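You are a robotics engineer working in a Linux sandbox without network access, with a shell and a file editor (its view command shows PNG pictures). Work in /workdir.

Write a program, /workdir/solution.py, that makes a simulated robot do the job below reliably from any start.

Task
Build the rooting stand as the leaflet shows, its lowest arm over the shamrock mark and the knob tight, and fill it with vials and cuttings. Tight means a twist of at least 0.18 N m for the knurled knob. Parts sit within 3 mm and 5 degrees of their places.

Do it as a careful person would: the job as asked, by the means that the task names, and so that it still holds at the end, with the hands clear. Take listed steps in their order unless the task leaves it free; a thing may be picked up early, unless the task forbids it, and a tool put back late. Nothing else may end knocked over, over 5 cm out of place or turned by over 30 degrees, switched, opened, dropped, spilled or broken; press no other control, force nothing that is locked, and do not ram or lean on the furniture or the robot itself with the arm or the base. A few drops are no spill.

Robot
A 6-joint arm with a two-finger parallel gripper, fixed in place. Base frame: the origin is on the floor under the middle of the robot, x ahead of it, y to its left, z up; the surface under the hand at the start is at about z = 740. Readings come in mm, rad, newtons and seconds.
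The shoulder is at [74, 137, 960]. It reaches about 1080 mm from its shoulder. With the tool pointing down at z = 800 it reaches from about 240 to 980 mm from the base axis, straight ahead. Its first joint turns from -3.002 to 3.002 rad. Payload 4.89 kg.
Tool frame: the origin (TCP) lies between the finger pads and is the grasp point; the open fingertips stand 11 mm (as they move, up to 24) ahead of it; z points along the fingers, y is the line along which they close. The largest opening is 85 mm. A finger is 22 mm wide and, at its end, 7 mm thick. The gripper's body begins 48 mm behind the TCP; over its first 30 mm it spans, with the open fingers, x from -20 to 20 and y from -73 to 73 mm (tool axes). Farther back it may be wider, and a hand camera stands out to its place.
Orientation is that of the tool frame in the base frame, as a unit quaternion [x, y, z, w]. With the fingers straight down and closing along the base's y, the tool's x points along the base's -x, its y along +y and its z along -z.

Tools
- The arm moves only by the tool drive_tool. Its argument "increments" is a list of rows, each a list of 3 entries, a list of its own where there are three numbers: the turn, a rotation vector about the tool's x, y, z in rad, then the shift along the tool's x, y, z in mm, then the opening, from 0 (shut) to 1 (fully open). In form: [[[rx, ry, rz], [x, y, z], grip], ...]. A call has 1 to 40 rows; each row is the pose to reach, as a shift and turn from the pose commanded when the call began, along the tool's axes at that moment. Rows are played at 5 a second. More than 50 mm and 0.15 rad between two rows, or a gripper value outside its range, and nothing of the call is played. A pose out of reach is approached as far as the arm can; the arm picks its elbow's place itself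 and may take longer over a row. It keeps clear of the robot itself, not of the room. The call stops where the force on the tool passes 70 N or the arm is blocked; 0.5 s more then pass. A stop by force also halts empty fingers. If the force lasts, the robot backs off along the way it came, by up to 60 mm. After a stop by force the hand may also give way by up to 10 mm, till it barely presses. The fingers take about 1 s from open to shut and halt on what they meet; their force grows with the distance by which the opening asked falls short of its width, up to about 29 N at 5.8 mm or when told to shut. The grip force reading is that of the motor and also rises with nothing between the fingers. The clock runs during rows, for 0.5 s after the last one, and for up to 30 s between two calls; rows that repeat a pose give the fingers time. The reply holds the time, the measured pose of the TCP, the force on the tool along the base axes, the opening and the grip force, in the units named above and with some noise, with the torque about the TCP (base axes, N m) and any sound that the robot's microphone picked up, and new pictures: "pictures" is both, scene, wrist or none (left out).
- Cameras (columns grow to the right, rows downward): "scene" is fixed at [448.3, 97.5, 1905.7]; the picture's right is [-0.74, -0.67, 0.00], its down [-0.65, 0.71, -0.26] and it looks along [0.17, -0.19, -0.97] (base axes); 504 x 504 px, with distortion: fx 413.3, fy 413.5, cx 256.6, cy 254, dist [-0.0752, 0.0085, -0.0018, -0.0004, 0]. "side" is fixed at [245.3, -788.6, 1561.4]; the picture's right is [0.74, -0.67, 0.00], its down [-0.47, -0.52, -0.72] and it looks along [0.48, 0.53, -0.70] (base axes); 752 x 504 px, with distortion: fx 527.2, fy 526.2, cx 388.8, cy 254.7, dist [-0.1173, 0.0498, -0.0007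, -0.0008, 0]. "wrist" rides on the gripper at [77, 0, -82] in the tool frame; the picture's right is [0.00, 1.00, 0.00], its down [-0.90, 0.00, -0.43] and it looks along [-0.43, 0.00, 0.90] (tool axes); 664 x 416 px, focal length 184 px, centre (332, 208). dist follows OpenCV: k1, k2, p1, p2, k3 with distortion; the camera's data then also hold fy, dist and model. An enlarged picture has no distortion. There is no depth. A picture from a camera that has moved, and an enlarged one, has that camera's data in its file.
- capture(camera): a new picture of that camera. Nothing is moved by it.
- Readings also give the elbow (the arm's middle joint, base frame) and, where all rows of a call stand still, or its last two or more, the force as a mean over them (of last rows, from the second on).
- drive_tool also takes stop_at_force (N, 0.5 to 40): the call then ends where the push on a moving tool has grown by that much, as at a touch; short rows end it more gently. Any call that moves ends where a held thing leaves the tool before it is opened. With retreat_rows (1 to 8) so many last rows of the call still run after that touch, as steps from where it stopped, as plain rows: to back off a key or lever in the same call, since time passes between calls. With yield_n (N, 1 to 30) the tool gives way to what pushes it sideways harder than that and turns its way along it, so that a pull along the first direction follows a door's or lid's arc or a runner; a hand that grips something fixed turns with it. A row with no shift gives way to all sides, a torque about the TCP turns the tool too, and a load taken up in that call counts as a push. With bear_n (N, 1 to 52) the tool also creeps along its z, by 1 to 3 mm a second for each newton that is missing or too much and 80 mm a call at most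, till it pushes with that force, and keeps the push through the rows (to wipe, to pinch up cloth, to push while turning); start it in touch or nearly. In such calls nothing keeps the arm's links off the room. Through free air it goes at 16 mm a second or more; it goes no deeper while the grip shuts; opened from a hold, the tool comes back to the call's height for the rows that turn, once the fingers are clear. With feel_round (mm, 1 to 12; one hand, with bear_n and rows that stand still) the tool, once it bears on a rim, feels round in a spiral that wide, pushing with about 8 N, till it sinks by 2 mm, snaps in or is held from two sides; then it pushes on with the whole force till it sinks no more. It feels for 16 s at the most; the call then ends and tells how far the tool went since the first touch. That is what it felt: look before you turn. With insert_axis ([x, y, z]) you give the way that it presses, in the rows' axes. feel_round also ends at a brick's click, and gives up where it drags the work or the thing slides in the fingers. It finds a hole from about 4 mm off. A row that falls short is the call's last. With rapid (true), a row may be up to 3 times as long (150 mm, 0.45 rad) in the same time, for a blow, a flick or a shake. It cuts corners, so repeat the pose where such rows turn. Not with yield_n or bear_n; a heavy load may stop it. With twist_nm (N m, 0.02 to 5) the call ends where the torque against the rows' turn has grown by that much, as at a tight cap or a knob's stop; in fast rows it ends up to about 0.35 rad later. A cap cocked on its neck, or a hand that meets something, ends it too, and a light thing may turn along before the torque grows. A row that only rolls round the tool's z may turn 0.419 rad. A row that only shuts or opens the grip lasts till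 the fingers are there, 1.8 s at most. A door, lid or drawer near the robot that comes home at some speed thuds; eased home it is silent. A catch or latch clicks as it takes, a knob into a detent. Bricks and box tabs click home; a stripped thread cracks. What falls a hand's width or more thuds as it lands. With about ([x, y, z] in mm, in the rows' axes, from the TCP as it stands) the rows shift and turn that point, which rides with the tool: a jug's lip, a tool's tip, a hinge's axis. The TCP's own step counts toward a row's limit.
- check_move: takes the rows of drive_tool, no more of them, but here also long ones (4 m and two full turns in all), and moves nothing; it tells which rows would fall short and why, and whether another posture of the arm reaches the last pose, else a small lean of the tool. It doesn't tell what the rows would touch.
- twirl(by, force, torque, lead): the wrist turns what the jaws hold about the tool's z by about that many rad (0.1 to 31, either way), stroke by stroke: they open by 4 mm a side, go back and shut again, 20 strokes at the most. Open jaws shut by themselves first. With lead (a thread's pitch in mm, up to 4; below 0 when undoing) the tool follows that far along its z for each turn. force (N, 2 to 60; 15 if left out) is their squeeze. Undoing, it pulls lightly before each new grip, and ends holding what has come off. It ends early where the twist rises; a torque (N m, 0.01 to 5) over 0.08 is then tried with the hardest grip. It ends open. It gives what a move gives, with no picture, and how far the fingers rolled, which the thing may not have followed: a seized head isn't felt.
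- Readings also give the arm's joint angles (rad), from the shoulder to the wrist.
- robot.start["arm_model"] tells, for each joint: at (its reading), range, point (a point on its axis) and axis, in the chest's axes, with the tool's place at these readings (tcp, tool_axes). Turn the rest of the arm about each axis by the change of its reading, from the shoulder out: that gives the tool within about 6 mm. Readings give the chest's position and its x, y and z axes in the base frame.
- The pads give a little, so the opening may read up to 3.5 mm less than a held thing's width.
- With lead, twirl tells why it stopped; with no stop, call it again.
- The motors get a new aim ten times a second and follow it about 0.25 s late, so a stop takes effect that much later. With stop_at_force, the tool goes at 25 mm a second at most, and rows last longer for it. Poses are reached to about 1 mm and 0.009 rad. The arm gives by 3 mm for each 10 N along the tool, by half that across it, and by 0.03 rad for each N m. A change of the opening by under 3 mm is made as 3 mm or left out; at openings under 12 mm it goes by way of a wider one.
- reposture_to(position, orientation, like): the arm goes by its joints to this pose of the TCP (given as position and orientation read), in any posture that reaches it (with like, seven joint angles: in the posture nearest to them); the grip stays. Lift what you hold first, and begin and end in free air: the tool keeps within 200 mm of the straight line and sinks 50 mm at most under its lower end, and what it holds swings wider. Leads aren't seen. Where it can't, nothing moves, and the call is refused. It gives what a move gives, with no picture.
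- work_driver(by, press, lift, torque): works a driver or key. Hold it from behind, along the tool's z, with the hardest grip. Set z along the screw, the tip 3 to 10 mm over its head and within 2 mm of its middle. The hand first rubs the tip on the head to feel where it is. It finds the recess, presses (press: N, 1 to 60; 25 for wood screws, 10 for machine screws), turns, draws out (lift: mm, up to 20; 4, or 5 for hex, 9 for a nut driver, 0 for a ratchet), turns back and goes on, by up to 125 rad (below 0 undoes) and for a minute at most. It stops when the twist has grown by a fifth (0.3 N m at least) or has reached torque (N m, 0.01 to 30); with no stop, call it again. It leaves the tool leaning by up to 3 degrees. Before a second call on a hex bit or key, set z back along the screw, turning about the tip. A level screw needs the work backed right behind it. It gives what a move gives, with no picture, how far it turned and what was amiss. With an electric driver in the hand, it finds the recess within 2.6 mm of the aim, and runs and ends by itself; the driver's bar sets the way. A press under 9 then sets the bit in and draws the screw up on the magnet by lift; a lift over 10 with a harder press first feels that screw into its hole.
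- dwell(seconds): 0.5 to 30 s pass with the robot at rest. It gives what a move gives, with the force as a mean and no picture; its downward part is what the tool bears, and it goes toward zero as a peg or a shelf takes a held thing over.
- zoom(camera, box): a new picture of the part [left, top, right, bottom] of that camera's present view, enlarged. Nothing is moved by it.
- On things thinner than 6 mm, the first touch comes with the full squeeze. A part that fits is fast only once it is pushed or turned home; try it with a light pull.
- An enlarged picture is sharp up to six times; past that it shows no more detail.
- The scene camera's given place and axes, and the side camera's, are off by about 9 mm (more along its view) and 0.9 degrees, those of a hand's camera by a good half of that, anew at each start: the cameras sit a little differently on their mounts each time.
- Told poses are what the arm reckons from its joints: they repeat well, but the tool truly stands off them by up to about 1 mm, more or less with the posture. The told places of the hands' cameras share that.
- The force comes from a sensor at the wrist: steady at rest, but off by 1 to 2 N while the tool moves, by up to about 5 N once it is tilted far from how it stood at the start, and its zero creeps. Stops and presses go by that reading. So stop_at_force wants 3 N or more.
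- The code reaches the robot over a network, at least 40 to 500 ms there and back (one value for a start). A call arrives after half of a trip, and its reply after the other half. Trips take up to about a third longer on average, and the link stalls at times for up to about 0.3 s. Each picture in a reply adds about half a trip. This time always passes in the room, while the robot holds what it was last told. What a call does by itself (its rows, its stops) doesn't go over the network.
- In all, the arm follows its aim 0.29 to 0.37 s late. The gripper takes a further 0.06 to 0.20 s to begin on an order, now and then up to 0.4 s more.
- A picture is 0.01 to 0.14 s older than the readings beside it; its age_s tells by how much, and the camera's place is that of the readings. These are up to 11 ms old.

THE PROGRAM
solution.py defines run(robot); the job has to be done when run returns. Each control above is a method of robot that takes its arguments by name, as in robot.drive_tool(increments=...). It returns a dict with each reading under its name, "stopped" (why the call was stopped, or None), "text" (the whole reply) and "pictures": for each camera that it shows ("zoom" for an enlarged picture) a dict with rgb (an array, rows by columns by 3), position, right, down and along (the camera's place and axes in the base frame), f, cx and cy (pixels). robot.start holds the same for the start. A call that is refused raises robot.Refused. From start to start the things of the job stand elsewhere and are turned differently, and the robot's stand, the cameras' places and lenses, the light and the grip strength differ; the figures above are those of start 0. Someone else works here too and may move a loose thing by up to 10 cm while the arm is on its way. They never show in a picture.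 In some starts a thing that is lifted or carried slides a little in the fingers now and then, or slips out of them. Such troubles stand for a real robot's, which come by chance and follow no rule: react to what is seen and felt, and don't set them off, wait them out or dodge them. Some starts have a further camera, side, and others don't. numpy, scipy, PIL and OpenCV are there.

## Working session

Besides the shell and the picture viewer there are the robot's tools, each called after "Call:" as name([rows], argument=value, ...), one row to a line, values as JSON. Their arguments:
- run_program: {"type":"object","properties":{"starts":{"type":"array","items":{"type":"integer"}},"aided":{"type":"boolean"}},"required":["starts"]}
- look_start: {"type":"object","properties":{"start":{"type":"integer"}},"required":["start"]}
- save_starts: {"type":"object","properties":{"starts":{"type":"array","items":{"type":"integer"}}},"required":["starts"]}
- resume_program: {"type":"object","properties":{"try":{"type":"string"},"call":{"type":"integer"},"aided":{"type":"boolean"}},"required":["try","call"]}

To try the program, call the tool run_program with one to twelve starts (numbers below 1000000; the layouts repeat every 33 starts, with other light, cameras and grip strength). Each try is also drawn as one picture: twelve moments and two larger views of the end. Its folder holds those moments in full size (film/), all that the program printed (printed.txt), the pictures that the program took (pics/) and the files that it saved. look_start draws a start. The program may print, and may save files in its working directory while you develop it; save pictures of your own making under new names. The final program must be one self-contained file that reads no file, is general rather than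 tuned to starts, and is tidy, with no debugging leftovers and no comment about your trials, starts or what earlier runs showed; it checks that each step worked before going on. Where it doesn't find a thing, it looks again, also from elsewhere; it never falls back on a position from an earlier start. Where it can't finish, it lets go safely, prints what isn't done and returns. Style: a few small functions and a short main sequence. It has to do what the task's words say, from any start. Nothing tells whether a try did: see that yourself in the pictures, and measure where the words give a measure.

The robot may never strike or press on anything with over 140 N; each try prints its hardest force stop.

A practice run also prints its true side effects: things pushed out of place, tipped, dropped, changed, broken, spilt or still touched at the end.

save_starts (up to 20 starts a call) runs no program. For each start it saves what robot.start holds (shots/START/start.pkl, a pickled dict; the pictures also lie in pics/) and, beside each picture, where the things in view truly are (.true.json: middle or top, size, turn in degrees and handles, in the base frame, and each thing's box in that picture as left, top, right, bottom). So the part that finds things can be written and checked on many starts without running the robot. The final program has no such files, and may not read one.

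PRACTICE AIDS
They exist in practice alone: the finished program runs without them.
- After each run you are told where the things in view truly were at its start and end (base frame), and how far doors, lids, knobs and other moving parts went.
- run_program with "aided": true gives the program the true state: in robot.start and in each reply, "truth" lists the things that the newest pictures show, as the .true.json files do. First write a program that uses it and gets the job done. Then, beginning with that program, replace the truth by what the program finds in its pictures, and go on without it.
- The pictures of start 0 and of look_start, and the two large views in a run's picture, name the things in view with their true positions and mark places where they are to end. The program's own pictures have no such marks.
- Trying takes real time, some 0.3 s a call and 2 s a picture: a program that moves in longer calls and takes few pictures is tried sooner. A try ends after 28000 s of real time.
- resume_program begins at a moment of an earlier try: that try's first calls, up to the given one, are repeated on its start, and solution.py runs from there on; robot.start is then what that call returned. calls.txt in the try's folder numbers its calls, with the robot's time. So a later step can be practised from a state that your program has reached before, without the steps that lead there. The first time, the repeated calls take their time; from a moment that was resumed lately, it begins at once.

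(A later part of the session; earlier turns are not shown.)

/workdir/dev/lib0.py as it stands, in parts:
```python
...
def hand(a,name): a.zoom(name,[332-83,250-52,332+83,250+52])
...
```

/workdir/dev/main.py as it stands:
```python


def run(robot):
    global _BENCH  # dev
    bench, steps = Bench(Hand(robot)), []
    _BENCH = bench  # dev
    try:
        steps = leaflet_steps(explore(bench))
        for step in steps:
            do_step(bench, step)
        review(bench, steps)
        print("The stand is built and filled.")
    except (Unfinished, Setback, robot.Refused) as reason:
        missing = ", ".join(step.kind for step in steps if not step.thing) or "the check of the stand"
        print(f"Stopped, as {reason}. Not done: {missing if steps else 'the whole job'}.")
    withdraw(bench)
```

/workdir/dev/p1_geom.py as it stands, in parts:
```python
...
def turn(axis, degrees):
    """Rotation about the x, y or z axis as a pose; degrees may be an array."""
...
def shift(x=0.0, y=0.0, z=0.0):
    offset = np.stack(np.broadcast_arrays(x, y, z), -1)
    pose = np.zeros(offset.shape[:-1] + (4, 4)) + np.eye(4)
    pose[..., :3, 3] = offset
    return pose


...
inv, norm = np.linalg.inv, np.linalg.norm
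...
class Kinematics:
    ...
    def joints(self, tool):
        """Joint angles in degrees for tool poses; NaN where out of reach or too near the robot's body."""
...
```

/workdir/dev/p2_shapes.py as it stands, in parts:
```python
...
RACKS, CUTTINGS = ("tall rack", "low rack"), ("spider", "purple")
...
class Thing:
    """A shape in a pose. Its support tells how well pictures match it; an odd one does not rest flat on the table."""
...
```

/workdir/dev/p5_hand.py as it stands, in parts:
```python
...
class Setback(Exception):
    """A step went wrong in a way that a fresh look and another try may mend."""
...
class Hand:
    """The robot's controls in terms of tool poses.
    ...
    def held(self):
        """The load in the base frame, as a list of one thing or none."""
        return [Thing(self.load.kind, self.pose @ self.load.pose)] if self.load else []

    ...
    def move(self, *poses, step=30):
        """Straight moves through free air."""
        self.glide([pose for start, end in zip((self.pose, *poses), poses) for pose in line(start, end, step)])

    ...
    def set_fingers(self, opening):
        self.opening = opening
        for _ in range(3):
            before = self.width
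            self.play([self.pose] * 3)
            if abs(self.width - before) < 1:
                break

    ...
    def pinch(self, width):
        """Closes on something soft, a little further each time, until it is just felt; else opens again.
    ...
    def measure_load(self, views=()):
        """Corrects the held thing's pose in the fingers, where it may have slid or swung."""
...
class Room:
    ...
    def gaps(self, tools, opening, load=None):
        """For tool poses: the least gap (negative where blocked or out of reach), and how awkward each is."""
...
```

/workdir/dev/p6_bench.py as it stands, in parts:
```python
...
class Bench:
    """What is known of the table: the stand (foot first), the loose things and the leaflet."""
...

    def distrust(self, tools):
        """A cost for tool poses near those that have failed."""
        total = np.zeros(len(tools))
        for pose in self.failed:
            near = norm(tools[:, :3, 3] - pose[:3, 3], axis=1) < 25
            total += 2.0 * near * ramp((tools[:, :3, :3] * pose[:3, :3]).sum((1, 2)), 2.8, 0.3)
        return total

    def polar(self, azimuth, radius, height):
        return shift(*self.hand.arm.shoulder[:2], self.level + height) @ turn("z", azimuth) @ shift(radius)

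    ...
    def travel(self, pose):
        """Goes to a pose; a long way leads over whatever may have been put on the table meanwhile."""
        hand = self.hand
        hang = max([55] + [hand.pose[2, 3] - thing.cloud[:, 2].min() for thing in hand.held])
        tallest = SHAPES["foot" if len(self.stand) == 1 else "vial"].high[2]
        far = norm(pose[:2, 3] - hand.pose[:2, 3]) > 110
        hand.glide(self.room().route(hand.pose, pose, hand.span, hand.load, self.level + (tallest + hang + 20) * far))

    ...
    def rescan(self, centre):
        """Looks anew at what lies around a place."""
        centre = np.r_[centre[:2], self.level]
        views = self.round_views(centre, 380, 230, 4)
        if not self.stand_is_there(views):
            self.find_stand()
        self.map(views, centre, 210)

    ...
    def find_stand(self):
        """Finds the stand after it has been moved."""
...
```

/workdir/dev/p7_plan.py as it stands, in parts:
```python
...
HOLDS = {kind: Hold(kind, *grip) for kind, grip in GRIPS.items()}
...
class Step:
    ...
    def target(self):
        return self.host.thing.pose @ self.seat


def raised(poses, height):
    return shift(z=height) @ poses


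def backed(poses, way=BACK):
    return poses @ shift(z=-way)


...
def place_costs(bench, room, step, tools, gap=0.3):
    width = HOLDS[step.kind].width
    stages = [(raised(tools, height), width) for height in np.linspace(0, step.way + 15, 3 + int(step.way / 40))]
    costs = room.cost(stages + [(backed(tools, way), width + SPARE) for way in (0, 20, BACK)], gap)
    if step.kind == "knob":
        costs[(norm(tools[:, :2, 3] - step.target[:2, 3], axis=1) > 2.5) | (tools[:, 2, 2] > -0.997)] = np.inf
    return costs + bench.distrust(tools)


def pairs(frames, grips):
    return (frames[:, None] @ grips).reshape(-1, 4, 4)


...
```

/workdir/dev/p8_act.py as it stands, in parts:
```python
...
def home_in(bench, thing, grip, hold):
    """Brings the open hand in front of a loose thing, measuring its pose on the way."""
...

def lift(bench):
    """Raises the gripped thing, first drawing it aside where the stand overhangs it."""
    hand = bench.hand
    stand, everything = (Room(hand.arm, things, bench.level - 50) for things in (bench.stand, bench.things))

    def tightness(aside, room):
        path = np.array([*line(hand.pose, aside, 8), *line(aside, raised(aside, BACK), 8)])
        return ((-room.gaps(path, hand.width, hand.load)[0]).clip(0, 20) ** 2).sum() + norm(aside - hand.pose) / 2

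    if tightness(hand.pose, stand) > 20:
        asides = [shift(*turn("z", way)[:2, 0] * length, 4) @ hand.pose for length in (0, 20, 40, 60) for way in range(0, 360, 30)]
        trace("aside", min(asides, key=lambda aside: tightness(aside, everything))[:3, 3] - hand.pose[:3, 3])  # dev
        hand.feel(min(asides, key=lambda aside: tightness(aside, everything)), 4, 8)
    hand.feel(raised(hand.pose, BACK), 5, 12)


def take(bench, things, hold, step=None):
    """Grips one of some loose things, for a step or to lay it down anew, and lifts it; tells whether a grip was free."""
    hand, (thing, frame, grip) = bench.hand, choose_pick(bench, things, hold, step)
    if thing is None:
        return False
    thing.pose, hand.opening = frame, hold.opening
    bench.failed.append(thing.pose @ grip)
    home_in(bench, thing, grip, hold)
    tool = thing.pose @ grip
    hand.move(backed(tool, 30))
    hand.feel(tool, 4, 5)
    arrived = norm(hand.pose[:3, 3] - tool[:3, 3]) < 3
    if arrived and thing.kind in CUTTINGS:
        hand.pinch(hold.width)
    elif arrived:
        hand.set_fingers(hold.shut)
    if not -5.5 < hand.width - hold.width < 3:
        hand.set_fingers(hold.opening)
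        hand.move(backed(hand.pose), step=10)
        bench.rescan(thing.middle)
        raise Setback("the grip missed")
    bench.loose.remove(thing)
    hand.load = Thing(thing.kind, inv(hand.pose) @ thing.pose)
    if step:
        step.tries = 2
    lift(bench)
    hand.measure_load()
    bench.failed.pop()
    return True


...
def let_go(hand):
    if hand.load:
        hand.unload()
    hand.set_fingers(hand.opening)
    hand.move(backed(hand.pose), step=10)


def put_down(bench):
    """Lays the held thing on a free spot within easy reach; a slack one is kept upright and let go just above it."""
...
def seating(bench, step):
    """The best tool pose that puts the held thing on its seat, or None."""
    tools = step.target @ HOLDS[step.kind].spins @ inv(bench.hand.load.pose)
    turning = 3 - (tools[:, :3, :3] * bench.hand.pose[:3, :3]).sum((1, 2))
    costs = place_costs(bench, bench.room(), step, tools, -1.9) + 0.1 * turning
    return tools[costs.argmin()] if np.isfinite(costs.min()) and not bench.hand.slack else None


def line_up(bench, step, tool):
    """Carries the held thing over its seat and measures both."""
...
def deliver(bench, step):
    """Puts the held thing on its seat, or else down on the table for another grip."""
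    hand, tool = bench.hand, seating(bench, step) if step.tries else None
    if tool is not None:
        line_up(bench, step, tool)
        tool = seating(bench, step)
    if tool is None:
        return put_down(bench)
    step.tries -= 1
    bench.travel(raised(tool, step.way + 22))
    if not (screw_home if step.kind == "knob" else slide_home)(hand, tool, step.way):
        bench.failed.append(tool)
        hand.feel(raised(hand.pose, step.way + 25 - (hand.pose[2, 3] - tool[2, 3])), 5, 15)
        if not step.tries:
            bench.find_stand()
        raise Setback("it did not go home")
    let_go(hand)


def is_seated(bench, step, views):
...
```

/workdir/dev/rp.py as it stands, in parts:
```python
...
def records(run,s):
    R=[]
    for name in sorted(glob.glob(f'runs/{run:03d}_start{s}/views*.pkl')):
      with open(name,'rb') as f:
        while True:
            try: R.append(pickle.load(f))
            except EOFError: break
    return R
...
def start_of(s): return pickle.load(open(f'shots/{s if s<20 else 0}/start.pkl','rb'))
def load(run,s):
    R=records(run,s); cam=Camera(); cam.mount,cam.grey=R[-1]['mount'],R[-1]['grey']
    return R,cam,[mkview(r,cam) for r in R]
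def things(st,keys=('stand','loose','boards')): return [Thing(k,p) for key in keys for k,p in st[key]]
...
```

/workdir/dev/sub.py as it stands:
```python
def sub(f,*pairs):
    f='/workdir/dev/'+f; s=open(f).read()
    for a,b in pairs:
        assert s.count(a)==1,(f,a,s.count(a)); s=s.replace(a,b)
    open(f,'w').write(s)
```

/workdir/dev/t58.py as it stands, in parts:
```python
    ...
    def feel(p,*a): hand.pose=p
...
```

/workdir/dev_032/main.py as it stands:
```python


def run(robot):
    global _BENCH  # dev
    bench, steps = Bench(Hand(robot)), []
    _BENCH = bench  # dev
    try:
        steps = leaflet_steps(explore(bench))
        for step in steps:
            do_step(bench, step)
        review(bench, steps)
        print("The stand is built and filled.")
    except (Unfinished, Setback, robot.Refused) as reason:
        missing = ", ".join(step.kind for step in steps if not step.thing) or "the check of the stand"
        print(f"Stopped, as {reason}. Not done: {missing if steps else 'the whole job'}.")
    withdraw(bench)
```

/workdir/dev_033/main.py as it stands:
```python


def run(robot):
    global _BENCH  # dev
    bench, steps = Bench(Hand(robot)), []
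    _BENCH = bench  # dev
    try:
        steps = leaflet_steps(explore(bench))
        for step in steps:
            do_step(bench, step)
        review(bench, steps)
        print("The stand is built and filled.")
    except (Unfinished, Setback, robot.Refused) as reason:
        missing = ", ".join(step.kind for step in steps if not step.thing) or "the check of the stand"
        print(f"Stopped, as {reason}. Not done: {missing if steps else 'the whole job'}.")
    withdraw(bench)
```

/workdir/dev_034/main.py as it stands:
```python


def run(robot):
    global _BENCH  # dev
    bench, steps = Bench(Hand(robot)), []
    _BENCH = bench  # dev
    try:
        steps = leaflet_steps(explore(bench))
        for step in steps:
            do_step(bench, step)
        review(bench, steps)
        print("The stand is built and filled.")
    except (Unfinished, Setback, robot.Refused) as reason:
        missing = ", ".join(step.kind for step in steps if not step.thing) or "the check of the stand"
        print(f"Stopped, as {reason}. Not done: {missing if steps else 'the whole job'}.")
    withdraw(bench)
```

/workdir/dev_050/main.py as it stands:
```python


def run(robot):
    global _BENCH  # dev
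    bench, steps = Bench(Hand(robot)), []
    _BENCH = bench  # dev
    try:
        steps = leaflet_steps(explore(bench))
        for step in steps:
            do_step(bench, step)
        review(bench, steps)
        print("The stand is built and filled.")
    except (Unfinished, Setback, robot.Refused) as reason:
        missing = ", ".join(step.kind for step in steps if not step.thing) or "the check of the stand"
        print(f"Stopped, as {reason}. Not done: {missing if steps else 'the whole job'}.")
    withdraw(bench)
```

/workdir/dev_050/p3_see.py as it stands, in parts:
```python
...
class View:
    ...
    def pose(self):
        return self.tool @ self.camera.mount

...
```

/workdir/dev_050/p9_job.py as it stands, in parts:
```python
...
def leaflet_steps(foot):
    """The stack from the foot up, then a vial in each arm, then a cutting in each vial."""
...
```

View /workdir/runs/064_start146/film.png

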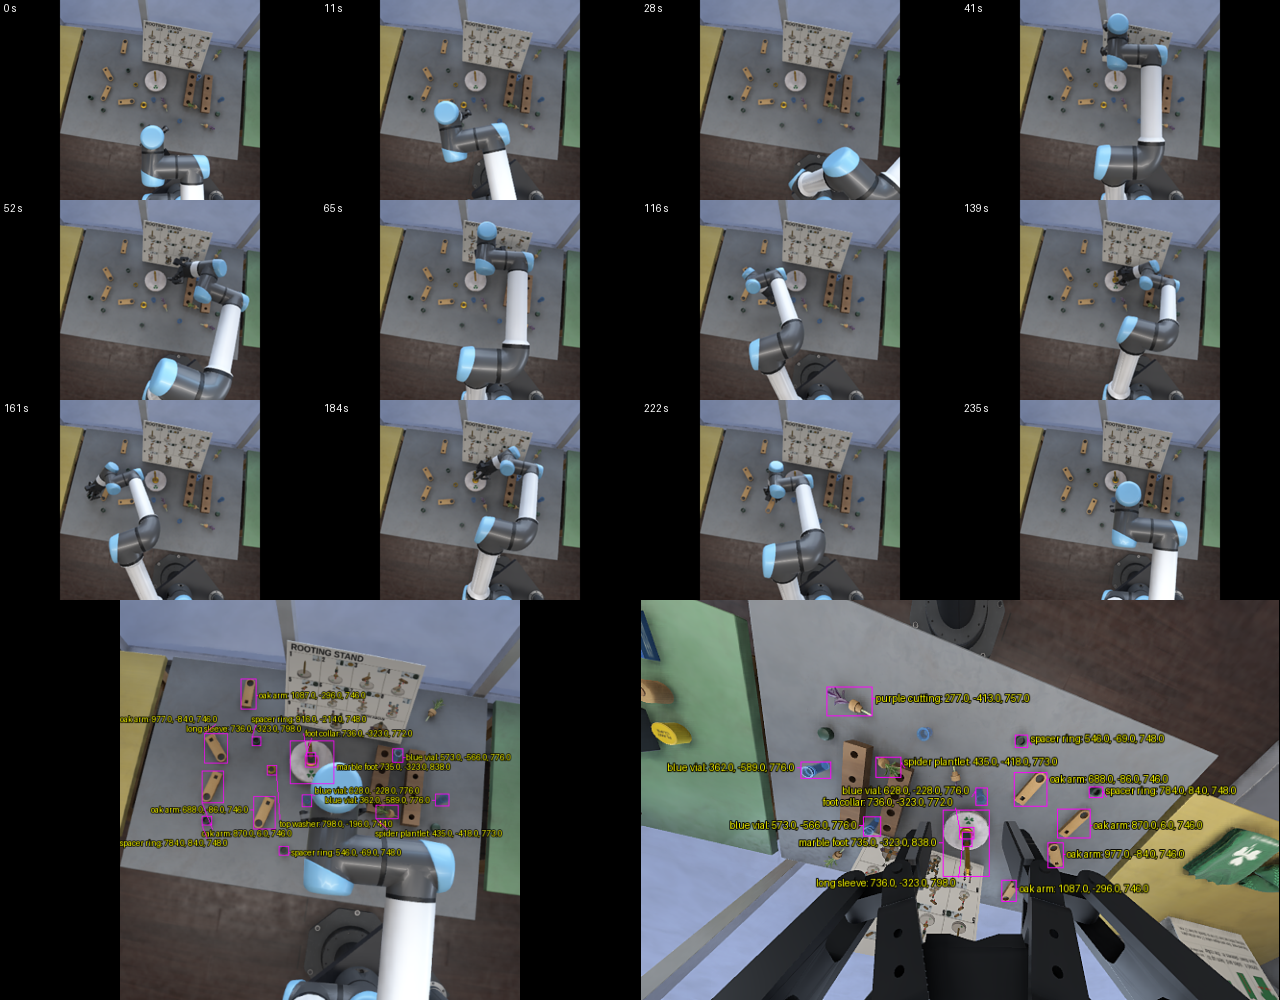

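```bash
cd /workdir; grep -v "view \|  play" runs/064_start146/trace.txt | head -40 | cut -c1-900; cat dev/t63.py; cat dev/rp.py; cat dev/p0_dev.py; cat mk.sh
```

```text
  59 calibrated 0.85 [735.71, -323.48, 739.44] [-4.24, 2.59, 1.67, 0.0, -0.01, 0.0] facing -26.39
 411 map [[foot [735.0, -323.0, 837.0] 0.85] [tall rack [452.0, -545.0, 761.0] 0.88] [low rack [543.0, -473.0, 755.0] 0.82] [vial [416.0, -279.0, 775.0] 0.91] [vial [362.0, -589.0, 776.0] 0.86] [spacer [546.0, -69.0, 748.0] 0.86] [sleeve [903.0, 104.0, 759.0] 0.86] [vial [628.0, -228.0, 775.0] 0.86] [knob [300.0, -521.0, 751.0] 0.84] [vial [573.0, -566.0, 776.0] 0.84] [arm [1087.0, -297.0, 745.0] 0.82] [washer [798.0, -197.0, 744.0] 0.81] [spacer [784.0, 83.0, 747.0] 0.81] [spacer [916.0, -214.0, 747.0] 0.80] [arm [977.0, -85.0, 745.0] 0.79] [collar [648.0, -158.0, 746.0] 0.77] [arm [736.0, -77.0, 746.0] 0.76] [arm [870.0, 5.0, 745.0] 0.74] [spider [437.0, -418.0, 772.0] 0.86] [spider [629.0, -795.0, 755.0] 0.84] [purple [275.0, -414.0, 754.0] 0.85] [purple [567.0, -274.0, 755.0] 0.84] [leaflet [811.0, -535.0, 868.0] 0.65]]
 411 STEP 0 collar 0
 412 choice collar [648.0, -158.0, 746.0] cost 2.28 grip 1.52 place 0.25 tilt 54 at [-10.0, 0.0, 23.0]
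 426 homing 0.92 True [-0.26, 0.21, 0.01] []
 428 homing 0.90 True [-0.13, 0.31, 0.1] []
 436 load 0.87 0.87 [-0.26, 0.11, 0.86] [0.01, -0.13, 0.01]
 443 stand 0.95 [-0.24, -0.29, -0.01] -0.02
 443 load 0.89 0.89 [0.1, 0.05, -0.39] [0.01, -0.21, 0.01]
 449 slid [-0.13, 0.27, 148.36] [-0.5, 0.4, -0.2]
 459 slid [-0.23, 0.87, -0.04] [0.1, 0.5, 1.4]
 463 seated collar 1 0.77 [0.66, -0.36, -0.02] [0.02, -0.14, -0.0]
 463 STEP 1 sleeve 0
 463 choice sleeve [903.0, 104.0, 759.0] cost 0.79 grip 0.67 place 0.11 tilt 54 at [-11.0, 0.0, 47.0]
 464   route 13 1.94 22.89 [23.55, 53.34]
 468 homing 0.93 True [-0.12, 0.62, 0.01] []
 470 homing 0.90 True [-0.46, 0.53, 0.15] []
 477 load 0.78 0.78 [0.31, -0.35, -0.16] [0.0, 0.08, 0.0]
 485 stand 0.45 [0.34, -0.02, -0.01] -0.08
 485 load 0.74 0.74 [0.17, -0.17, -0.15] [-0.04, 0.18, -0.05]
 500 slid [0.34, -0.41, 0.55] [-0.1, 0.3, 1.4]
 503 seated sleeve 1 0.57 [-0.25, -0.3, 0.02] [-0.24, 0.01, -0.07]
 503 STEP 2 arm 0
 503 choice arm [736.0, -77.0, 746.0] cost 1.34 grip 0.36 place 0.85 tilt 27 at [-6.0, 0.0, 27.0]
 508 homing 0.85 True [0.06, 0.42, -0.05] []
 510 homing 0.89 True [0.43, 0.19, -0.32] []
 517 load 0.84 0.84 [0.17, -0.71, 0.53] [-0.16, 0.01, 0.36]
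 517 SETBACK there is no place to look from
 517 STEP 2 arm 1
 517 SETBACK there is no place to look from
 517 STEP 2 arm 2
 517 SETBACK there is no place to look from
 517 STEP 2 arm 3
 518 SETBACK there is no place to look from
 518 STEP 2 arm 4
 518 SETBACK there is no place to look from
 518 STEP 2 arm 5
 518 SETBACK there is no place to look from
 518 STEP 2 arm 6
 518 SETBACK there is no place to look from
exec(open('dev/t58.py').read().split("if __name__")[0])
h=HOLDS['collar']; print([(round(bearing([-g[2,2],g[2,0]])),round(c,1)) for g,c in zip(h.grips[:8],h.costs[:8])])
rng=np.random.default_rng(1); plain=Kinematics.own_gaps
for trial in range(36):
    robot=types.SimpleNamespace(start=st); hand=Hand(robot); bench=Bench(hand)
    az,rad=rng.uniform(-20,70),rng.choice((370,400,450,500,600,720)); yaw=rng.uniform(0,360)
    foot=Thing('foot',bench.polar(az,rad,0)@turn('z',yaw)); bench.stand=[foot]; bench.boards=[]; out={}
    for n,s in enumerate(leaflet_steps(foot)):
        hold=HOLDS[s.kind]; room=bench.room()
        if s.kind in CUTTINGS or s.kind in('arm','vial'):
          for own in (1,0):
            Kinematics.own_gaps=plain if own else (lambda self,q,p: np.full(p.shape[:-1],999.))
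            G=hold.grips[:30]; c=place_costs(bench,room,s,pairs(s.target@hold.spins,G)).reshape(-1,len(G))
            out.setdefault(n,[]).append((c.min(0)+hold.costs[:30]).min())
        s.thing=Thing(s.kind,s.target); bench.stand.append(s.thing)
    print(round(az),rad,round(yaw),'worst %.1f'%max(v[0] for v in out.values()),{n:np.round(v,1).tolist() for n,v in out.items() if v[0]>v[1]+.7},flush=True)
import glob, os
def trace(*a): pass
def keep(*a): pass
for f in sorted(glob.glob('dev/p[1-9]_*.py'))+['dev/dbg.py']: exec(compile(open(f).read(),f,'exec'))
def records(run,s):
    R=[]
    for name in sorted(glob.glob(f'runs/{run:03d}_start{s}/views*.pkl')):
      with open(name,'rb') as f:
        while True:
            try: R.append(pickle.load(f))
            except EOFError: break
    return R
def mkview(r,cam):
    p=dict(r['pic']); p['rgb']=cv2.imdecode(p['rgb'],1); return View(p,cam,r['tool'],r['width'])
def start_of(s): return pickle.load(open(f'shots/{s if s<20 else 0}/start.pkl','rb'))
def load(run,s):
    R=records(run,s); cam=Camera(); cam.mount,cam.grey=R[-1]['mount'],R[-1]['grey']
    return R,cam,[mkview(r,cam) for r in R]
def things(st,keys=('stand','loose','boards')): return [Thing(k,p) for key in keys for k,p in st[key]]
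def truth(s):
    T={}
    for f in glob.glob(f'shots/{s%33}/pics/*.true.json'):
        for t in json.load(open(f))['things']: T[(t['name'],round(t['centre'][0]/10),round(t['centre'][1]/10))]=t
    return list(T.values())
import pickle, time
_LOG = open('trace.txt', 'w'); _KEPT = []; _T0 = time.time()
def _fmt(x):
    import numpy as np
    if isinstance(x, np.ndarray): return str(np.round(x, 2).tolist())
    if isinstance(x, (float, np.floating)): return '%.2f' % x
    if isinstance(x, (list, tuple)): return '[' + ' '.join(map(_fmt, x)) + ']'
    return str(x)
def trace(*a):
    _LOG.write('%4d ' % (time.time() - _T0) + ' '.join(map(_fmt, a)) + '\n'); _LOG.flush()
def keep(picture, hand):
    import cv2
    d = dict(picture); d['rgb'] = cv2.imencode('.png', picture['rgb'])[1]
    b = globals().get('_BENCH'); n = len(_KEPT); _KEPT.append(0)
    st = None if b is None else dict(level=b.level, stand=[(t.kind, t.pose) for t in b.stand], loose=[(t.kind, t.pose) for t in b.loose], boards=[(t.kind, t.pose) for t in b.boards or ()])
    with open('views%d.pkl' % (n // 70), 'ab') as f:
        pickle.dump(dict(n=n, pic=d, tool=hand.pose, width=hand.width, mount=hand.camera.mount, grey=hand.camera.grey, load=hand.load and (hand.load.kind, hand.load.pose), state=st), f)
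    trace('view', n)
#!/bin/sh
cd /workdir && cat dev/p[0-9]_*.py dev/$1 > solution.py && python3 -m py_compile solution.py && wc -l solution.py
```

```bash
cd /workdir; cat dev/p1_geom.py dev/p2_shapes.py
```

```text
import contextlib
import itertools

import cv2
import numpy as np
from scipy import ndimage
from scipy.spatial import ConvexHull, cKDTree
from scipy.spatial.transform import Rotation

# Lengths are in mm, poses are 4 x 4 matrices in the base frame.
UP = np.array([0.0, 0.0, 1.0])
CHANCE = np.random.default_rng(0)


# ---------------------------------------------------------------- geometry

def turn(axis, degrees):
    """Rotation about the x, y or z axis as a pose; degrees may be an array."""
    angle = np.radians(degrees)
    i, j = {"x": (1, 2), "y": (2, 0), "z": (0, 1)}[axis]
    pose = np.zeros(np.shape(angle) + (4, 4)) + np.eye(4)
    pose[..., i, i] = pose[..., j, j] = np.cos(angle)
    pose[..., j, i], pose[..., i, j] = np.sin(angle), -np.sin(angle)
    return pose


def shift(x=0.0, y=0.0, z=0.0):
    offset = np.stack(np.broadcast_arrays(x, y, z), -1)
    pose = np.zeros(offset.shape[:-1] + (4, 4)) + np.eye(4)
    pose[..., :3, 3] = offset
    return pose


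def screw(vector):
    """Pose from a shift and a rotation vector; there may be a row of these."""
    pose = shift(*vector.T[:3])
    pose[..., :3, :3] = Rotation.from_rotvec(vector[..., 3:]).as_matrix()
    return pose


def unscrew(pose):
    return np.r_[pose[:3, 3], Rotation.from_matrix(pose[:3, :3]).as_rotvec()]


def apply(pose, points):
    return points @ np.swapaxes(pose[..., :3, :3], -1, -2) + pose[..., None, :3, 3]


def pointing(heading, tilt):
    """Tool pointing down, then tilted towards its heading; a positive tilt has the camera on top."""
    return turn("z", heading) @ turn("x", 180) @ turn("y", tilt)


def grid(*axes):
    return [a.ravel() for a in np.meshgrid(*axes, indexing="ij")]


def bearing(vector):
    return np.degrees(np.arctan2(vector[1], vector[0]))


inv, norm = np.linalg.inv, np.linalg.norm


# ---------------------------------------------------------------- the arm

class Kinematics:
    """Closed-form model of the arm in its elbow-up, wrist-down posture."""
    UPPER, FORE, SIDE, WRIST, TOOL = 425.0, 392.0, 134.0, 100.0, 242.0
    MOUNT = turn("x", -90) @ turn("z", 180)
    LEAST_LIFT = ((20, 30, 45, 80, 110, 125), (-45, -20, -13, -9, 0, 12))

    def __init__(self, start):
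        model = start["arm_model"]
        self.shoulder = np.add(start["chest position"], model["point"][0])
        self.low, self.high = np.degrees(np.delete(model["range"], 2, 0)).T + [[4], [-4]]
        self.low[[0, 2, 3, 4]], self.high[[0, 2, 4]] = (-104, 14, -38, 14), (120, 150, 143)

    def joints(self, tool):
        """Joint angles in degrees for tool poses; NaN where out of reach or too near the robot's body."""
        wrist = tool[..., :3, 3] - self.TOOL * tool[..., :3, 2] - self.shoulder
        with np.errstate(invalid="ignore"):
            radial = np.sqrt(wrist[..., 0] ** 2 + wrist[..., 1] ** 2 - self.SIDE ** 2)
            pan = np.degrees(np.arctan2(wrist[..., 1], wrist[..., 0]) - np.arctan2(self.SIDE, radial))
            local = turn("z", -pan) @ tool
            pitch = np.arctan2(-local[..., 0, 2], -local[..., 2, 2])
            swing = np.degrees(np.arccos(local[..., 1, 2]))
            out, up = radial - self.WRIST * np.cos(pitch), wrist[..., 2] + self.WRIST * np.sin(pitch)
            elbow = np.arccos((out ** 2 + up ** 2 - self.UPPER ** 2 - self.FORE ** 2) / (2 * self.UPPER * self.FORE))
            lift = np.arctan2(out, up) - np.arctan2(self.FORE * np.sin(elbow), self.UPPER + self.FORE * np.cos(elbow))
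            lift, elbow, pitch = np.degrees([lift, elbow, pitch])
            rest = turn("x", swing) @ turn("y", -pitch) @ local @ self.MOUNT.T
            roll = np.degrees(np.arctan2(rest[..., 0, 2], rest[..., 0, 0]))
            q = np.stack([pan, lift, elbow, lift + elbow - pitch, swing, roll], -1)
            valid = ((q > self.low) & (q < self.high)).all(-1) & (lift > np.interp(pan, *self.LEAST_LIFT))
        valid &= norm(tool[..., :2, 3] - self.shoulder[:2], axis=-1) > 235
        return np.where(valid[..., None], q, np.nan)

    def strain(self, q):
        """A cost that grows as joints near their ends."""
        return (np.clip(1 - np.minimum(q - self.low, self.high - q) / 20, 0, 1) ** 2).sum(-1)

    def frames(self, q):
        """Poses of the forearm's end, the wrist link and the tool."""
        fore = (shift(*self.shoulder) @ turn("z", q[..., 0]) @ turn("y", q[..., 1]) @ shift(z=self.UPPER)
                @ turn("y", q[..., 2]) @ shift(z=self.FORE))
        link = fore @ shift(y=self.SIDE) @ turn("y", -q[..., 3])
        tool = (link @ shift(x=self.WRIST) @ turn("x", -q[..., 4]) @ turn("y", q[..., 5])
                @ shift(y=self.TOOL) @ self.MOUNT)
        return fore, link, tool

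    def own_gaps(self, q, points):
        """For each posture, how far its points are from the forearm and the upper arm."""
        fore = self.frames(q)[0]
        upper = fore @ shift(y=self.SIDE, z=-self.FORE) @ turn("y", -q[..., 2])
        gaps = []
        for end, length, radius in ((fore, self.FORE, 46), (upper, self.UPPER, 62)):
            local = apply(inv(end), points)
            gaps.append(norm(local - local.clip((0, 0, -length), 0), axis=-1) - radius)
        return np.minimum(*gaps)


# ---------------------------------------------------------------- the things

def circle(radius, z, x=0.0, first=0, last=360):
    angle = np.radians(np.arange(first, last + 1e-6, 10))
    return np.c_[x + radius * np.cos(angle), radius * np.sin(angle), np.full(len(angle), z)]


def oblong(half_x, half_y, z):
    return np.array([[1, 1, 0], [-1, 1, 0], [-1, -1, 0], [1, -1, 0], [1, 1, 0]]) * [half_x, half_y, 0] + [0.0, 0.0, z]


def lathe(*profile):
    return [circle(radius, z) for radius, z in profile]


def along(loop, spacing):
    """Evenly spaced points on a closed loop, and the loop's direction at each."""
    sides = np.diff(loop, axis=0)
    ends = np.cumsum(norm(sides, axis=1))
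    count = int(np.clip(ends[-1] / spacing, 8, 120))
    way = (np.arange(count) + 0.5) * ends[-1] / count
    k = np.searchsorted(ends, way)
    heading = sides[k] / norm(sides[k], axis=1, keepdims=True)
    return loop[k + 1] - heading * (ends[k] - way)[:, None], heading


class Solid:
    """A convex piece of a thing, in one colour; a crisp one has a true outline."""

    def __init__(self, colour, loops, crisp=True):
        self.colour, self.crisp, self.corners = colour, crisp, np.vstack(loops)
        self.faces = np.unique(ConvexHull(self.corners).equations.round(4), axis=0)
        self.low, self.high = self.corners.min(0), self.corners.max(0)

    def depth(self, points):
        """How far inside the points lie; negative outside."""
        return -(points @ self.faces[:, :3].T + self.faces[:, 3]).max(-1)

    def crossing(self, eye, points, margin):
        """Where the rays from eye enter the solid, 1 being at the points; infinite for a miss."""
        rate = (points - eye) @ self.faces[:, :3].T
        with np.errstate(divide="ignore", invalid="ignore"):
            reach = (margin - self.faces[:, :3] @ eye - self.faces[:, 3]) / rate
        enter, leave = np.where(rate < 0, reach, 0).max(1), np.where(rate >= 0, reach, np.inf).min(1)
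        return np.where(enter < leave, enter, np.inf)

    def filling(self, spacing):
        """Points spread through the solid and over its surface."""
        steps = np.maximum(np.ceil((self.high - self.low) / spacing).astype(int), 1) + 1
        points = np.stack(grid(*map(np.linspace, self.low, self.high, steps)), -1)
        points = points[self.depth(points) > -0.7 * spacing]
        for _ in range(3):
            beyond = points @ self.faces[:, :3].T + self.faces[:, 3]
            points = points - np.maximum(beyond.max(1), 0)[:, None] * self.faces[beyond.argmax(1), :3]
        return points


class Shape:
    """Solids and holes in a thing's own frame: z up, the origin under its middle."""

    def __init__(self, solids, holes=(), spacing=3.0):
        self.solids, self.holes, self.colour = solids, holes, solids[0].colour
        self.cloud = np.vstack([solid.filling(spacing) for solid in solids])
        self.low, self.high = self.cloud.min(0), self.cloud.max(0)
        self.middle, self.radius = (self.low + self.high) / 2, norm(self.high - self.low) / 2


def ring(colour, bore, *profile):
    return Shape([Solid(colour, lathe(*profile))], [lathe((bore, 1), (bore, profile[-1][1] - 1))])


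def cutting(colour):
    return Shape([Solid("oak", lathe((13, 0), (13, 13.5))), Solid("oak", lathe((7, -11), (9.2, 0))),
                  Solid("stem", lathe((2, -33), (2, -11))),
                  Solid(colour, lathe((3, 14), (20, 40), (22, 58), (10, 68)), crisp=False)])


def arm_outline(z):
    return np.vstack([circle(17.7, z, 75, -90, 90), oblong(17.5, 17.9, z)[1:3]])


def shamrock_leaf(direction):
    lobes = [circle(3.8, z, 11.7) + [0, y, 0] for y in (-3.7, 3.7) for z in (26, 26.1)] + [[[2, 0, 26]]]
    return Solid("green", [apply(shift(49) @ turn("z", direction), np.vstack(lobes))])


SHAPES = {
    "foot": Shape([Solid("marble", lathe((75, 0), (75, 23), (72, 26))),
                   Solid("post", [oblong(6, 6, 26), oblong(6, 6, 175.5), oblong(4, 4, 181.5)]),
                   Solid("post", lathe((4, 181.5), (4, 194.5), (3, 195.5))),
                   *map(shamrock_leaf, (68, 180, -68))], spacing=4.0),
    "collar": ring("brass", 9.3, (22, 0), (22, 8.8), (19, 10.7), (15, 11.7), (10, 12)),
    "washer": ring("brass", 9.6, (14.7, 0), (15.7, 1), (15.7, 8), (14.7, 9)),
    "sleeve": ring("green", 9, (13, 0), (14, 1), (14, 39), (13, 40)),
    "spacer": ring("green", 9, (13, 0), (14, 1), (14, 15), (13, 16)),
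    "knob": Shape([Solid("green", lathe((15.6, 0), (16, 14.8), (14, 20), (4, 23.2)))]),
    "arm": Shape([Solid("oak", [arm_outline(0), arm_outline(12)])],
                 [[oblong(6.5, 6.5, 0.5), oblong(6.5, 6.5, 11.5)], [circle(12.7, 0.5, 75), circle(12.7, 11.5, 75)]]),
    "vial": Shape([Solid("blue", lathe((15, 60), (15, 72))), Solid("blue", lathe((10.3, 0), (13, 60)))]),
    "spider": cutting("leaf"),
    "purple": cutting("purple"),
    "tall rack": Shape([Solid("wood", [oblong(130, 28, 0), oblong(130, 28, 42)])], spacing=5.0),
    "low rack": Shape([Solid("wood", [oblong(117.5, 28, 0), oblong(117.5, 28, 32)])], spacing=5.0),
    "leaflet": Shape([Solid("paper", [apply(turn("y", -30) @ shift(z=148.5) @ turn("y", 90), oblong(148.5, 210, z))
                                      for z in (0, -3)])], spacing=8.0),
}
RACKS, CUTTINGS = ("tall rack", "low rack"), ("spider", "purple")
PARTS = {"arm": 4, "collar": 1, "washer": 1, "sleeve": 1, "spacer": 3, "knob": 1, "vial": 4}
COUNTS = {**PARTS, "spider": 2, "purple": 2}


class Thing:
    """A shape in a pose. Its support tells how well pictures match it; an odd one does not rest flat on the table."""

    def __init__(self, kind, pose, odd=False):
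        self.kind, self.shape, self.pose, self.support = kind, SHAPES[kind], pose, 0.0
        self.odd = odd or kind in CUTTINGS

    @property
    def middle(self):
        return apply(self.pose, self.shape.middle)[0]

    @property
    def cloud(self):
        return apply(self.pose, self.shape.cloud)

    def depth(self, points):
        """How far inside the thing's firm solids the points lie."""
        return np.max([solid.depth(apply(inv(self.pose), points)) for solid in self.shape.solids if solid.crisp], 0)
```

```bash
cd /workdir; cat dev/t58.py | head -30; cat > dev/t65.py <<'EOF'
import types,json,pickle
exec(open('dev/rp.py').read())
R=records(64,146); r=R[-1]; st=start_of(146%33)
robot=types.SimpleNamespace(start=st); hand=Hand(robot); bench=Bench(hand)
S=r['state']; bench.level=S['level']; bench.stand=things(S,('stand',)); bench.loose=things(S,('loose',)); bench.boards=things(S,('boards',))
hand.pose=r['tool']; hand.width=r['width']; hand.load=Thing(*r['load']); hand.camera.mount=r['mount']
print(hand.arm.shoulder, hand.pose.round(2), hand.arm.joints(hand.pose))
steps=leaflet_steps(bench.stand[0]); step=steps[2]
tool=seating(bench,step); print(tool.round(2), hand.arm.joints(tool))
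room=bench.room()
for h in (0,50,100,step.way,step.way+15,step.way+22,step.way+30,step.way+50): print(h, room.gaps(raised(tool,h)[None],hand.span,hand.load), hand.arm.joints(raised(tool,h)).round())
for side in (-45,45):
    P=np.array([raised(tool, step.way + up) @ shift(0, side, -back) for up in (-10, 20, 45, 70, 110) for back in (20, 60, 100)])
    print(room.gaps(P,hand.span,hand.load)[0].round())
print(room.gaps(hand.pose[None],hand.span,hand.load))
EOF
python3 dev/t65.py
```

```text
# offline: chains of regrips from each rest pose to the seat
exec(open('dev/rp.py').read())
import types,time
np.set_printoptions(precision=1,suppress=True,linewidth=200)
st=pickle.load(open('shots/0/start.pkl','rb'))
def world(foot_at,upto):
    robot=types.SimpleNamespace(start=st); hand=Hand(robot); bench=Bench(hand)
    foot=Thing('foot',shift(*foot_at,740)@turn('z',20)); bench.stand=[foot]; bench.boards=[]
    steps=leaflet_steps(foot)
    for s in steps[:upto]: s.thing=Thing(s.kind,s.target); bench.stand.append(s.thing)
    bench.spots=np.stack(grid(np.arange(450,850,30.),np.arange(-350,450,30.),[740.]),-1)
    def travel(p): hand.pose=p
    bench.travel=travel
    def feel(p,*a): hand.pose=p
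    hand.feel=feel; hand.set_fingers=lambda o:None; hand.move=lambda *a,**k:None
    return bench,steps[upto]
def tilt_of(p): return round(np.degrees(np.arccos(np.clip(p[2,2],-1,1))))
def fall(kind,t):
    if kind=='collar': return 0 if t<72 else 90 if t<94 else 180
    if kind=='knob': return 0 if t<52 else 90 if t<110 else 180
    return t
def chain(kind,upto,tilt,at,yaw,foot_at=(620,0)):
    bench,step=world(foot_at,upto); hand=bench.hand; assert step.kind==kind
    thing=Thing(kind,shift(*at,740)@turn('z',yaw)@resting(kind,tilt)); out=[]
    for n in range(5):
        thing.support=1; bench.loose=[thing]
        for k,hold in enumerate(holds_for(kind)):
            t,frame,grip=choose_pick(bench,[thing],hold,None if hold.righting else step)
            if t: break
        if not t: return out+['NO GRIP']
[ 60.1   0.  960.1] [[-4.700e-01 -8.500e-01 -2.500e-01  7.602e+02]
 [-7.600e-01  5.300e-01 -3.800e-01 -4.070e+01]
 [ 4.500e-01  1.000e-02 -8.900e-01  8.116e+02]
 [ 0.000e+00  0.000e+00  0.000e+00  1.000e+00]] [ -6.27310851  47.50502495  72.77378865 107.47256584 113.87764293
 -61.37751351]
[[-7.3000e-01  5.8000e-01 -3.6000e-01  7.3907e+02]
 [ 5.2000e-01  8.1000e-01  2.6000e-01 -3.2646e+02]
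 [ 4.5000e-01  0.0000e+00 -8.9000e-01  8.4507e+02]
 [ 0.0000e+00  0.0000e+00  0.0000e+00  1.0000e+00]] [-35.93562555  61.3033527   37.19943393  71.85644075  89.96746104
  -0.39639557]
0 (array([-3.91337897]), array([75.07536224])) [-36.  61.  37.  72.  90.  -0.]
50 (array([-3.69330668]), array([47.56825021])) [-36.  60.  32.  66.  90.  -0.]
100 (array([-3.63006527]), array([35.08751581])) [-36.  61.  24.  58.  90.  -0.]
117.5 (array([-2.94764741]), array([12.90220723])) [-36.  61.  20.  55.  90.  -0.]
132.5 (array([5.60562534]), array([1.9251759])) [-36.  63.  15.  51.  90.  -0.]
139.5 (array([-99.]), array([0.])) [nan nan nan nan nan nan]
147.5 (array([-99.]), array([0.])) [nan nan nan nan nan nan]
167.5 (array([-99.]), array([0.])) [nan nan nan nan nan nan]
[ 22. -99. -99. -99. -99. -99. -99. -99. -99. -99. -99. -99. -99. -99.
 -99.]
[-99. -99. -99. -99. -99. -99. -99. -99. -99. -99. -99. -99. -99. -99.
 -99.]
(array([34.80784447]), array([0.]))
```

```bash
cd /workdir; cat > /tmp/e.py <<'EOF'
exec(open('dev/sub.py').read())
sub('p7_plan.py',("np.linspace(0, step.way + 15, 3 + int(step.way / 40))","np.linspace(0, step.way + 35, 3 + int(step.way / 35))"))
sub('p6_bench.py',('''    def distrust(self, tools):''','''    @contextlib.contextmanager
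    def risking(self, tool):
        """Remembers a tool pose if the attempt with it ends in a setback."""
        self.failed.append(tool)
        yield
        self.failed.pop()

    def distrust(self, tools):'''))
sub('p8_act.py',('''    thing.pose, hand.opening = frame, hold.opening
    bench.failed.append(thing.pose @ grip)
    home_in(bench, thing, grip, hold)
    tool = thing.pose @ grip
    hand.move(backed(tool, 30))
    hand.feel(tool, 4, 5)
    arrived = norm(hand.pose[:3, 3] - tool[:3, 3]) < 3
    if arrived and thing.kind in CUTTINGS:
        hand.pinch(hold.width)
    elif arrived:
        hand.set_fingers(hold.shut)
    if not -5.5 < hand.width - hold.width < 3:
        hand.set_fingers(hold.opening)
        hand.move(backed(hand.pose), step=10)
        bench.rescan(thing.middle)
        raise Setback("the grip missed")
    bench.loose.remove(thing)
    hand.load = Thing(thing.kind, inv(hand.pose) @ thing.pose)
    if step:
        step.tries = 2
    lift(bench)
    hand.measure_load()
    bench.failed.pop()
    return True
''','''    thing.pose, hand.opening = frame, hold.opening
    with bench.risking(frame @ grip):
        home_in(bench, thing, grip, hold)
        grasp(bench, thing, thing.pose @ grip, hold)
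        if step:
            step.tries = 3
        lift(bench)
        hand.measure_load()
    return True
'''),
('''def lift(bench):''','''def grasp(bench, thing, tool, hold):
    """Moves in on a loose thing and closes on it; the opening tells whether it is held."""
    hand = bench.hand
    hand.move(backed(tool, 30))
    hand.feel(tool, 4, 5)
    arrived = norm(hand.pose[:3, 3] - tool[:3, 3]) < 3
    if arrived and thing.kind in CUTTINGS:
        hand.pinch(hold.width)
    elif arrived:
        hand.set_fingers(hold.shut)
    if not -5.5 < hand.width - hold.width < 3:
        hand.set_fingers(hold.opening)
        hand.move(backed(hand.pose), step=10)
        bench.rescan(thing.middle)
        raise Setback("the grip missed")
    bench.loose.remove(thing)
    hand.load = Thing(thing.kind, inv(hand.pose) @ thing.pose)


def lift(bench):'''),
('''    if tool is not None:
        line_up(bench, step, tool)
        tool = seating(bench, step)
    if tool is None:
        return put_down(bench)
    step.tries -= 1
    bench.travel(raised(tool, step.way + 22))
    if not (screw_home if step.kind == "knob" else slide_home)(hand, tool, step.way):
        bench.failed.append(tool)
        hand.feel(raised(hand.pose, step.way + 25 - (hand.pose[2, 3] - tool[2, 3])), 5, 15)
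        if not step.tries:
            bench.find_stand()
        raise Setback("it did not go home")
    let_go(hand)
''','''    if tool is not None:
        step.tries -= 1
        with bench.risking(tool):
            line_up(bench, step, tool)
        tool = seating(bench, step)
    if tool is None:
        return put_down(bench)
    with bench.risking(tool):
        bench.travel(raised(tool, step.way + 22))
        if not (screw_home if step.kind == "knob" else slide_home)(hand, tool, step.way):
            hand.feel(raised(hand.pose, step.way + 25 - (hand.pose[2, 3] - tool[2, 3])), 5, 15)
            if step.tries < 2:
                bench.find_stand()
            raise Setback("it did not go home")
    let_go(hand)
'''))
EOF
python3 /tmp/e.py; python3 dev/t65.py | tail -22 | head -8
python3 - <<'EOF'
import glob,json,numpy as np,pickle
for s in range(20):
    f=glob.glob(f'shots/{s}/pics/*.true.json')
    st=pickle.load(open(f'shots/{s}/start.pkl','rb')); sh=np.add(st["chest position"], st['arm_model']["point"][0])
    T={}
    for g in f:
        for t in json.load(open(g))['things']: T[t['name']]=t
    c=np.array(T['marble foot']['centre'])-sh
    print(s, np.hypot(*c[:2]).round(), np.degrees(np.arctan2(c[1],c[0])).round(), end=' | ')
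EOF
```

```text
[ 60.1   0.  960.1] [[-4.700e-01 -8.500e-01 -2.500e-01  7.602e+02]
 [-7.600e-01  5.300e-01 -3.800e-01 -4.070e+01]
 [ 4.500e-01  1.000e-02 -8.900e-01  8.116e+02]
 [ 0.000e+00  0.000e+00  0.000e+00  1.000e+00]] [ -6.27310851  47.50502495  72.77378865 107.47256584 113.87764293
 -61.37751351]
0 669.0 -5.0 | 1 464.0 73.0 | 2 369.0 3.0 | 3 641.0 46.0 | 4 642.0 59.0 | 5 680.0 64.0 | 6 674.0 24.0 | 7 499.0 60.0 | 8 564.0 19.0 | 9 690.0 63.0 | 10 630.0 -13.0 | 11 728.0 66.0 | 12 619.0 22.0 | 13 615.0 58.0 | 14 748.0 -26.0 | 15 567.0 11.0 | 16 660.0 57.0 | 17 623.0 53.0 | 18 727.0 51.0 | 19 751.0 -37.0 | Traceback (most recent call last):
  File "/workdir/dev/t65.py", line 9, in <module>
    tool=seating(bench,step); print(tool.round(2), hand.arm.joints(tool))
                                    ^^^^^^^^^^
AttributeError: 'NoneType' object has no attribute 'round'
```

```bash
cd /workdir; cat > dev/t66.py <<'EOF'
exec(open('dev/t58.py').read().split("if __name__")[0])
rng=np.random.default_rng(2)
for rad in (330,370,450,700,750,750,750,780,780,780,800,800,820,820,840,860):
    robot=types.SimpleNamespace(start=st); hand=Hand(robot); bench=Bench(hand)
    az=rng.uniform(-30,60); yaw=rng.uniform(0,360)
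    foot=Thing('foot',bench.polar(az,rad,0)@turn('z',yaw)); bench.stand=[foot]; bench.boards=[]; out=[]
    for n,s in enumerate(leaflet_steps(foot)):
        hold=HOLDS[s.kind]; room=bench.room()
        G=hold.grips[:60]; c=place_costs(bench,room,s,pairs(s.target@hold.spins,G)).reshape(-1,len(G))
        out.append('%s%.1f'%(s.kind[:2],(c.min(0)+hold.costs[:60]).min()))
        s.thing=Thing(s.kind,s.target); bench.stand.append(s.thing)
    print(round(az),rad,round(yaw),*out,flush=True)
EOF
time python3 dev/t66.py
```

```text
-6 330 107 co1.8 sl0.8 ar0.1 sp0.9 ar0.0 sp0.9 ar0.0 sp0.9 ar0.0 wa1.8 kn0.8 vi1.8 vi2.1 vi1.2 vi1.1 sp1.1 pu1.1 sp1.0 pu1.0
43 370 33 co1.8 sl0.8 ar0.1 sp0.9 ar0.0 sp0.9 ar0.0 sp0.9 ar0.0 wa1.8 kn0.7 vi1.3 vi1.6 vi1.4 vi1.1 sp1.0 pu1.2 sp1.0 pu1.0
24 450 262 co1.8 sl0.8 ar0.1 sp0.9 ar0.0 sp0.9 ar0.0 sp0.9 ar0.0 wa1.8 kn0.7 vi1.3 vi1.2 vi1.1 vi1.1 sp1.0 pu1.0 sp1.0 pu1.1
-13 700 20 co1.8 sl0.8 ar0.1 sp0.9 ar0.0 sp0.9 ar0.0 sp0.9 ar0.0 wa1.8 kn0.7 vi1.3 vi1.2 vi1.1 vi1.1 sp3.0 pu1.0 sp1.0 pu1.0
-5 750 237 co1.8 sl0.8 ar0.1 sp0.9 ar0.2 sp0.9 ar0.0 sp0.9 ar0.2 wa1.8 kn0.7 vi1.3 vi1.2 vi1.1 vi1.1 sp1.0 pu1.1 sp1.5 pu1.0
21 750 54 co1.8 sl0.8 ar0.1 sp0.9 ar0.1 sp0.9 ar0.0 sp0.9 ar0.1 wa1.8 kn0.7 vi1.3 vi1.2 vi1.1 vi1.1 sp1.5 pu1.0 sp1.0 pu1.1
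9 750 241 co1.8 sl0.8 ar0.1 sp0.9 ar0.6 sp0.9 ar0.0 sp0.9 ar0.5 wa1.8 kn0.7 vi1.3 vi1.2 vi1.1 vi1.1 sp1.0 pu1.2 sp1.3 pu1.0
8 780 228 co1.8 sl0.8 ar0.1 sp0.9 ar0.0 sp0.9 ar0.0 sp0.9 ar0.0 wa1.8 kn0.7 vi1.3 vi1.2 vi1.1 vi1.1 sp1.0 pu1.2 sp1.5 pu1.0
57 780 246 co1.8 sl0.8 ar0.1 sp0.9 ar0.9 sp0.9 ar0.0 sp0.9 ar0.7 wa1.8 kn0.7 vi1.3 vi1.2 vi1.1 vi1.1 sp1.0 pu1.3 sp1.3 pu1.0
5 780 67 co1.8 sl0.8 ar0.1 sp0.9 ar0.9 sp0.9 ar0.0 sp0.9 ar0.7 wa1.8 kn0.7 vi1.3 vi1.2 vi1.1 vi1.3 sp1.3 pu1.0 sp1.0 pu1.6
1 800 184 co1.8 sl0.8 ar1.4 sp0.9 ar0.0 sp0.9 ar0.7 sp0.9 ar0.0 wa1.8 kn0.7 vi1.3 vi1.2 vi1.3 vi1.1 sp1.0 pu1.1 sp1.9 pu1.0
50 800 279 co1.8 sl0.8 ar0.1 sp0.9 ar0.6 sp0.9 ar0.0 sp0.9 ar0.6 wa1.8 kn0.7 vi1.3 vi1.4 vi1.1 vi1.1 sp1.0 pu4.8 sp1.0 pu1.0
-1 820 333 co1.8 sl0.8 ar0.9 sp0.9 ar0.0 sp0.9 ar0.8 sp0.9 ar0.0 wa1.8 kn0.7 vi2.2 vi1.2 vi1.1 vi1.1 sp1.8 pu1.3 sp1.0 pu1.0
12 820 250 co1.8 sl0.8 ar0.1 sp0.9 ar1.3 sp0.9 ar0.0 sp0.9 ar0.9 wa1.8 kn0.7 vi1.3 vi1.4 vi1.2 vi1.1 sp1.0 pu1.6 sp1.3 pu1.0
-20 840 38 co1.8 sl0.8 ar0.1 sp0.9 ar0.0 sp0.9 ar0.0 sp0.9 ar0.0 wa1.8 kn0.7 vi1.8 vi1.2 vi1.1 vi1.4 sp1.9 pu1.0 sp1.0 pu1.3
-12 860 318 co1.8 sl0.8 ar0.1 sp0.9 ar0.0 sp0.9 ar0.0 sp0.9 ar0.0 wa1.8 kn1.0 vi2.3 vi1.5 vi1.1 vi1.1 sp1.5 pu1.5 sp1.0 pu1.0
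real	2m10.443s
user	2m8.182s
sys	0m0.543s
```

```bash
cd /workdir; ./mk.sh main.py; ls runs | sed 's/.*start//' | sort -n | uniq | tr '\n' ' '
```

```text
1752 solution.py
0 1 2 3 4 5 6 7 8 9 10 11 12 13 14 15 16 17 18 19 33 34 35 36 37 40 45 46 47 48 51 52 67 70 72 74 75 80 85 99 100 101 102 103 104 105 106 107 108 109 110 111 112 113 114 115 116 117 118 132 133 134 135 136 137 138 139 140 141 142 143 144 145 146 147 148 149 150 151 
```

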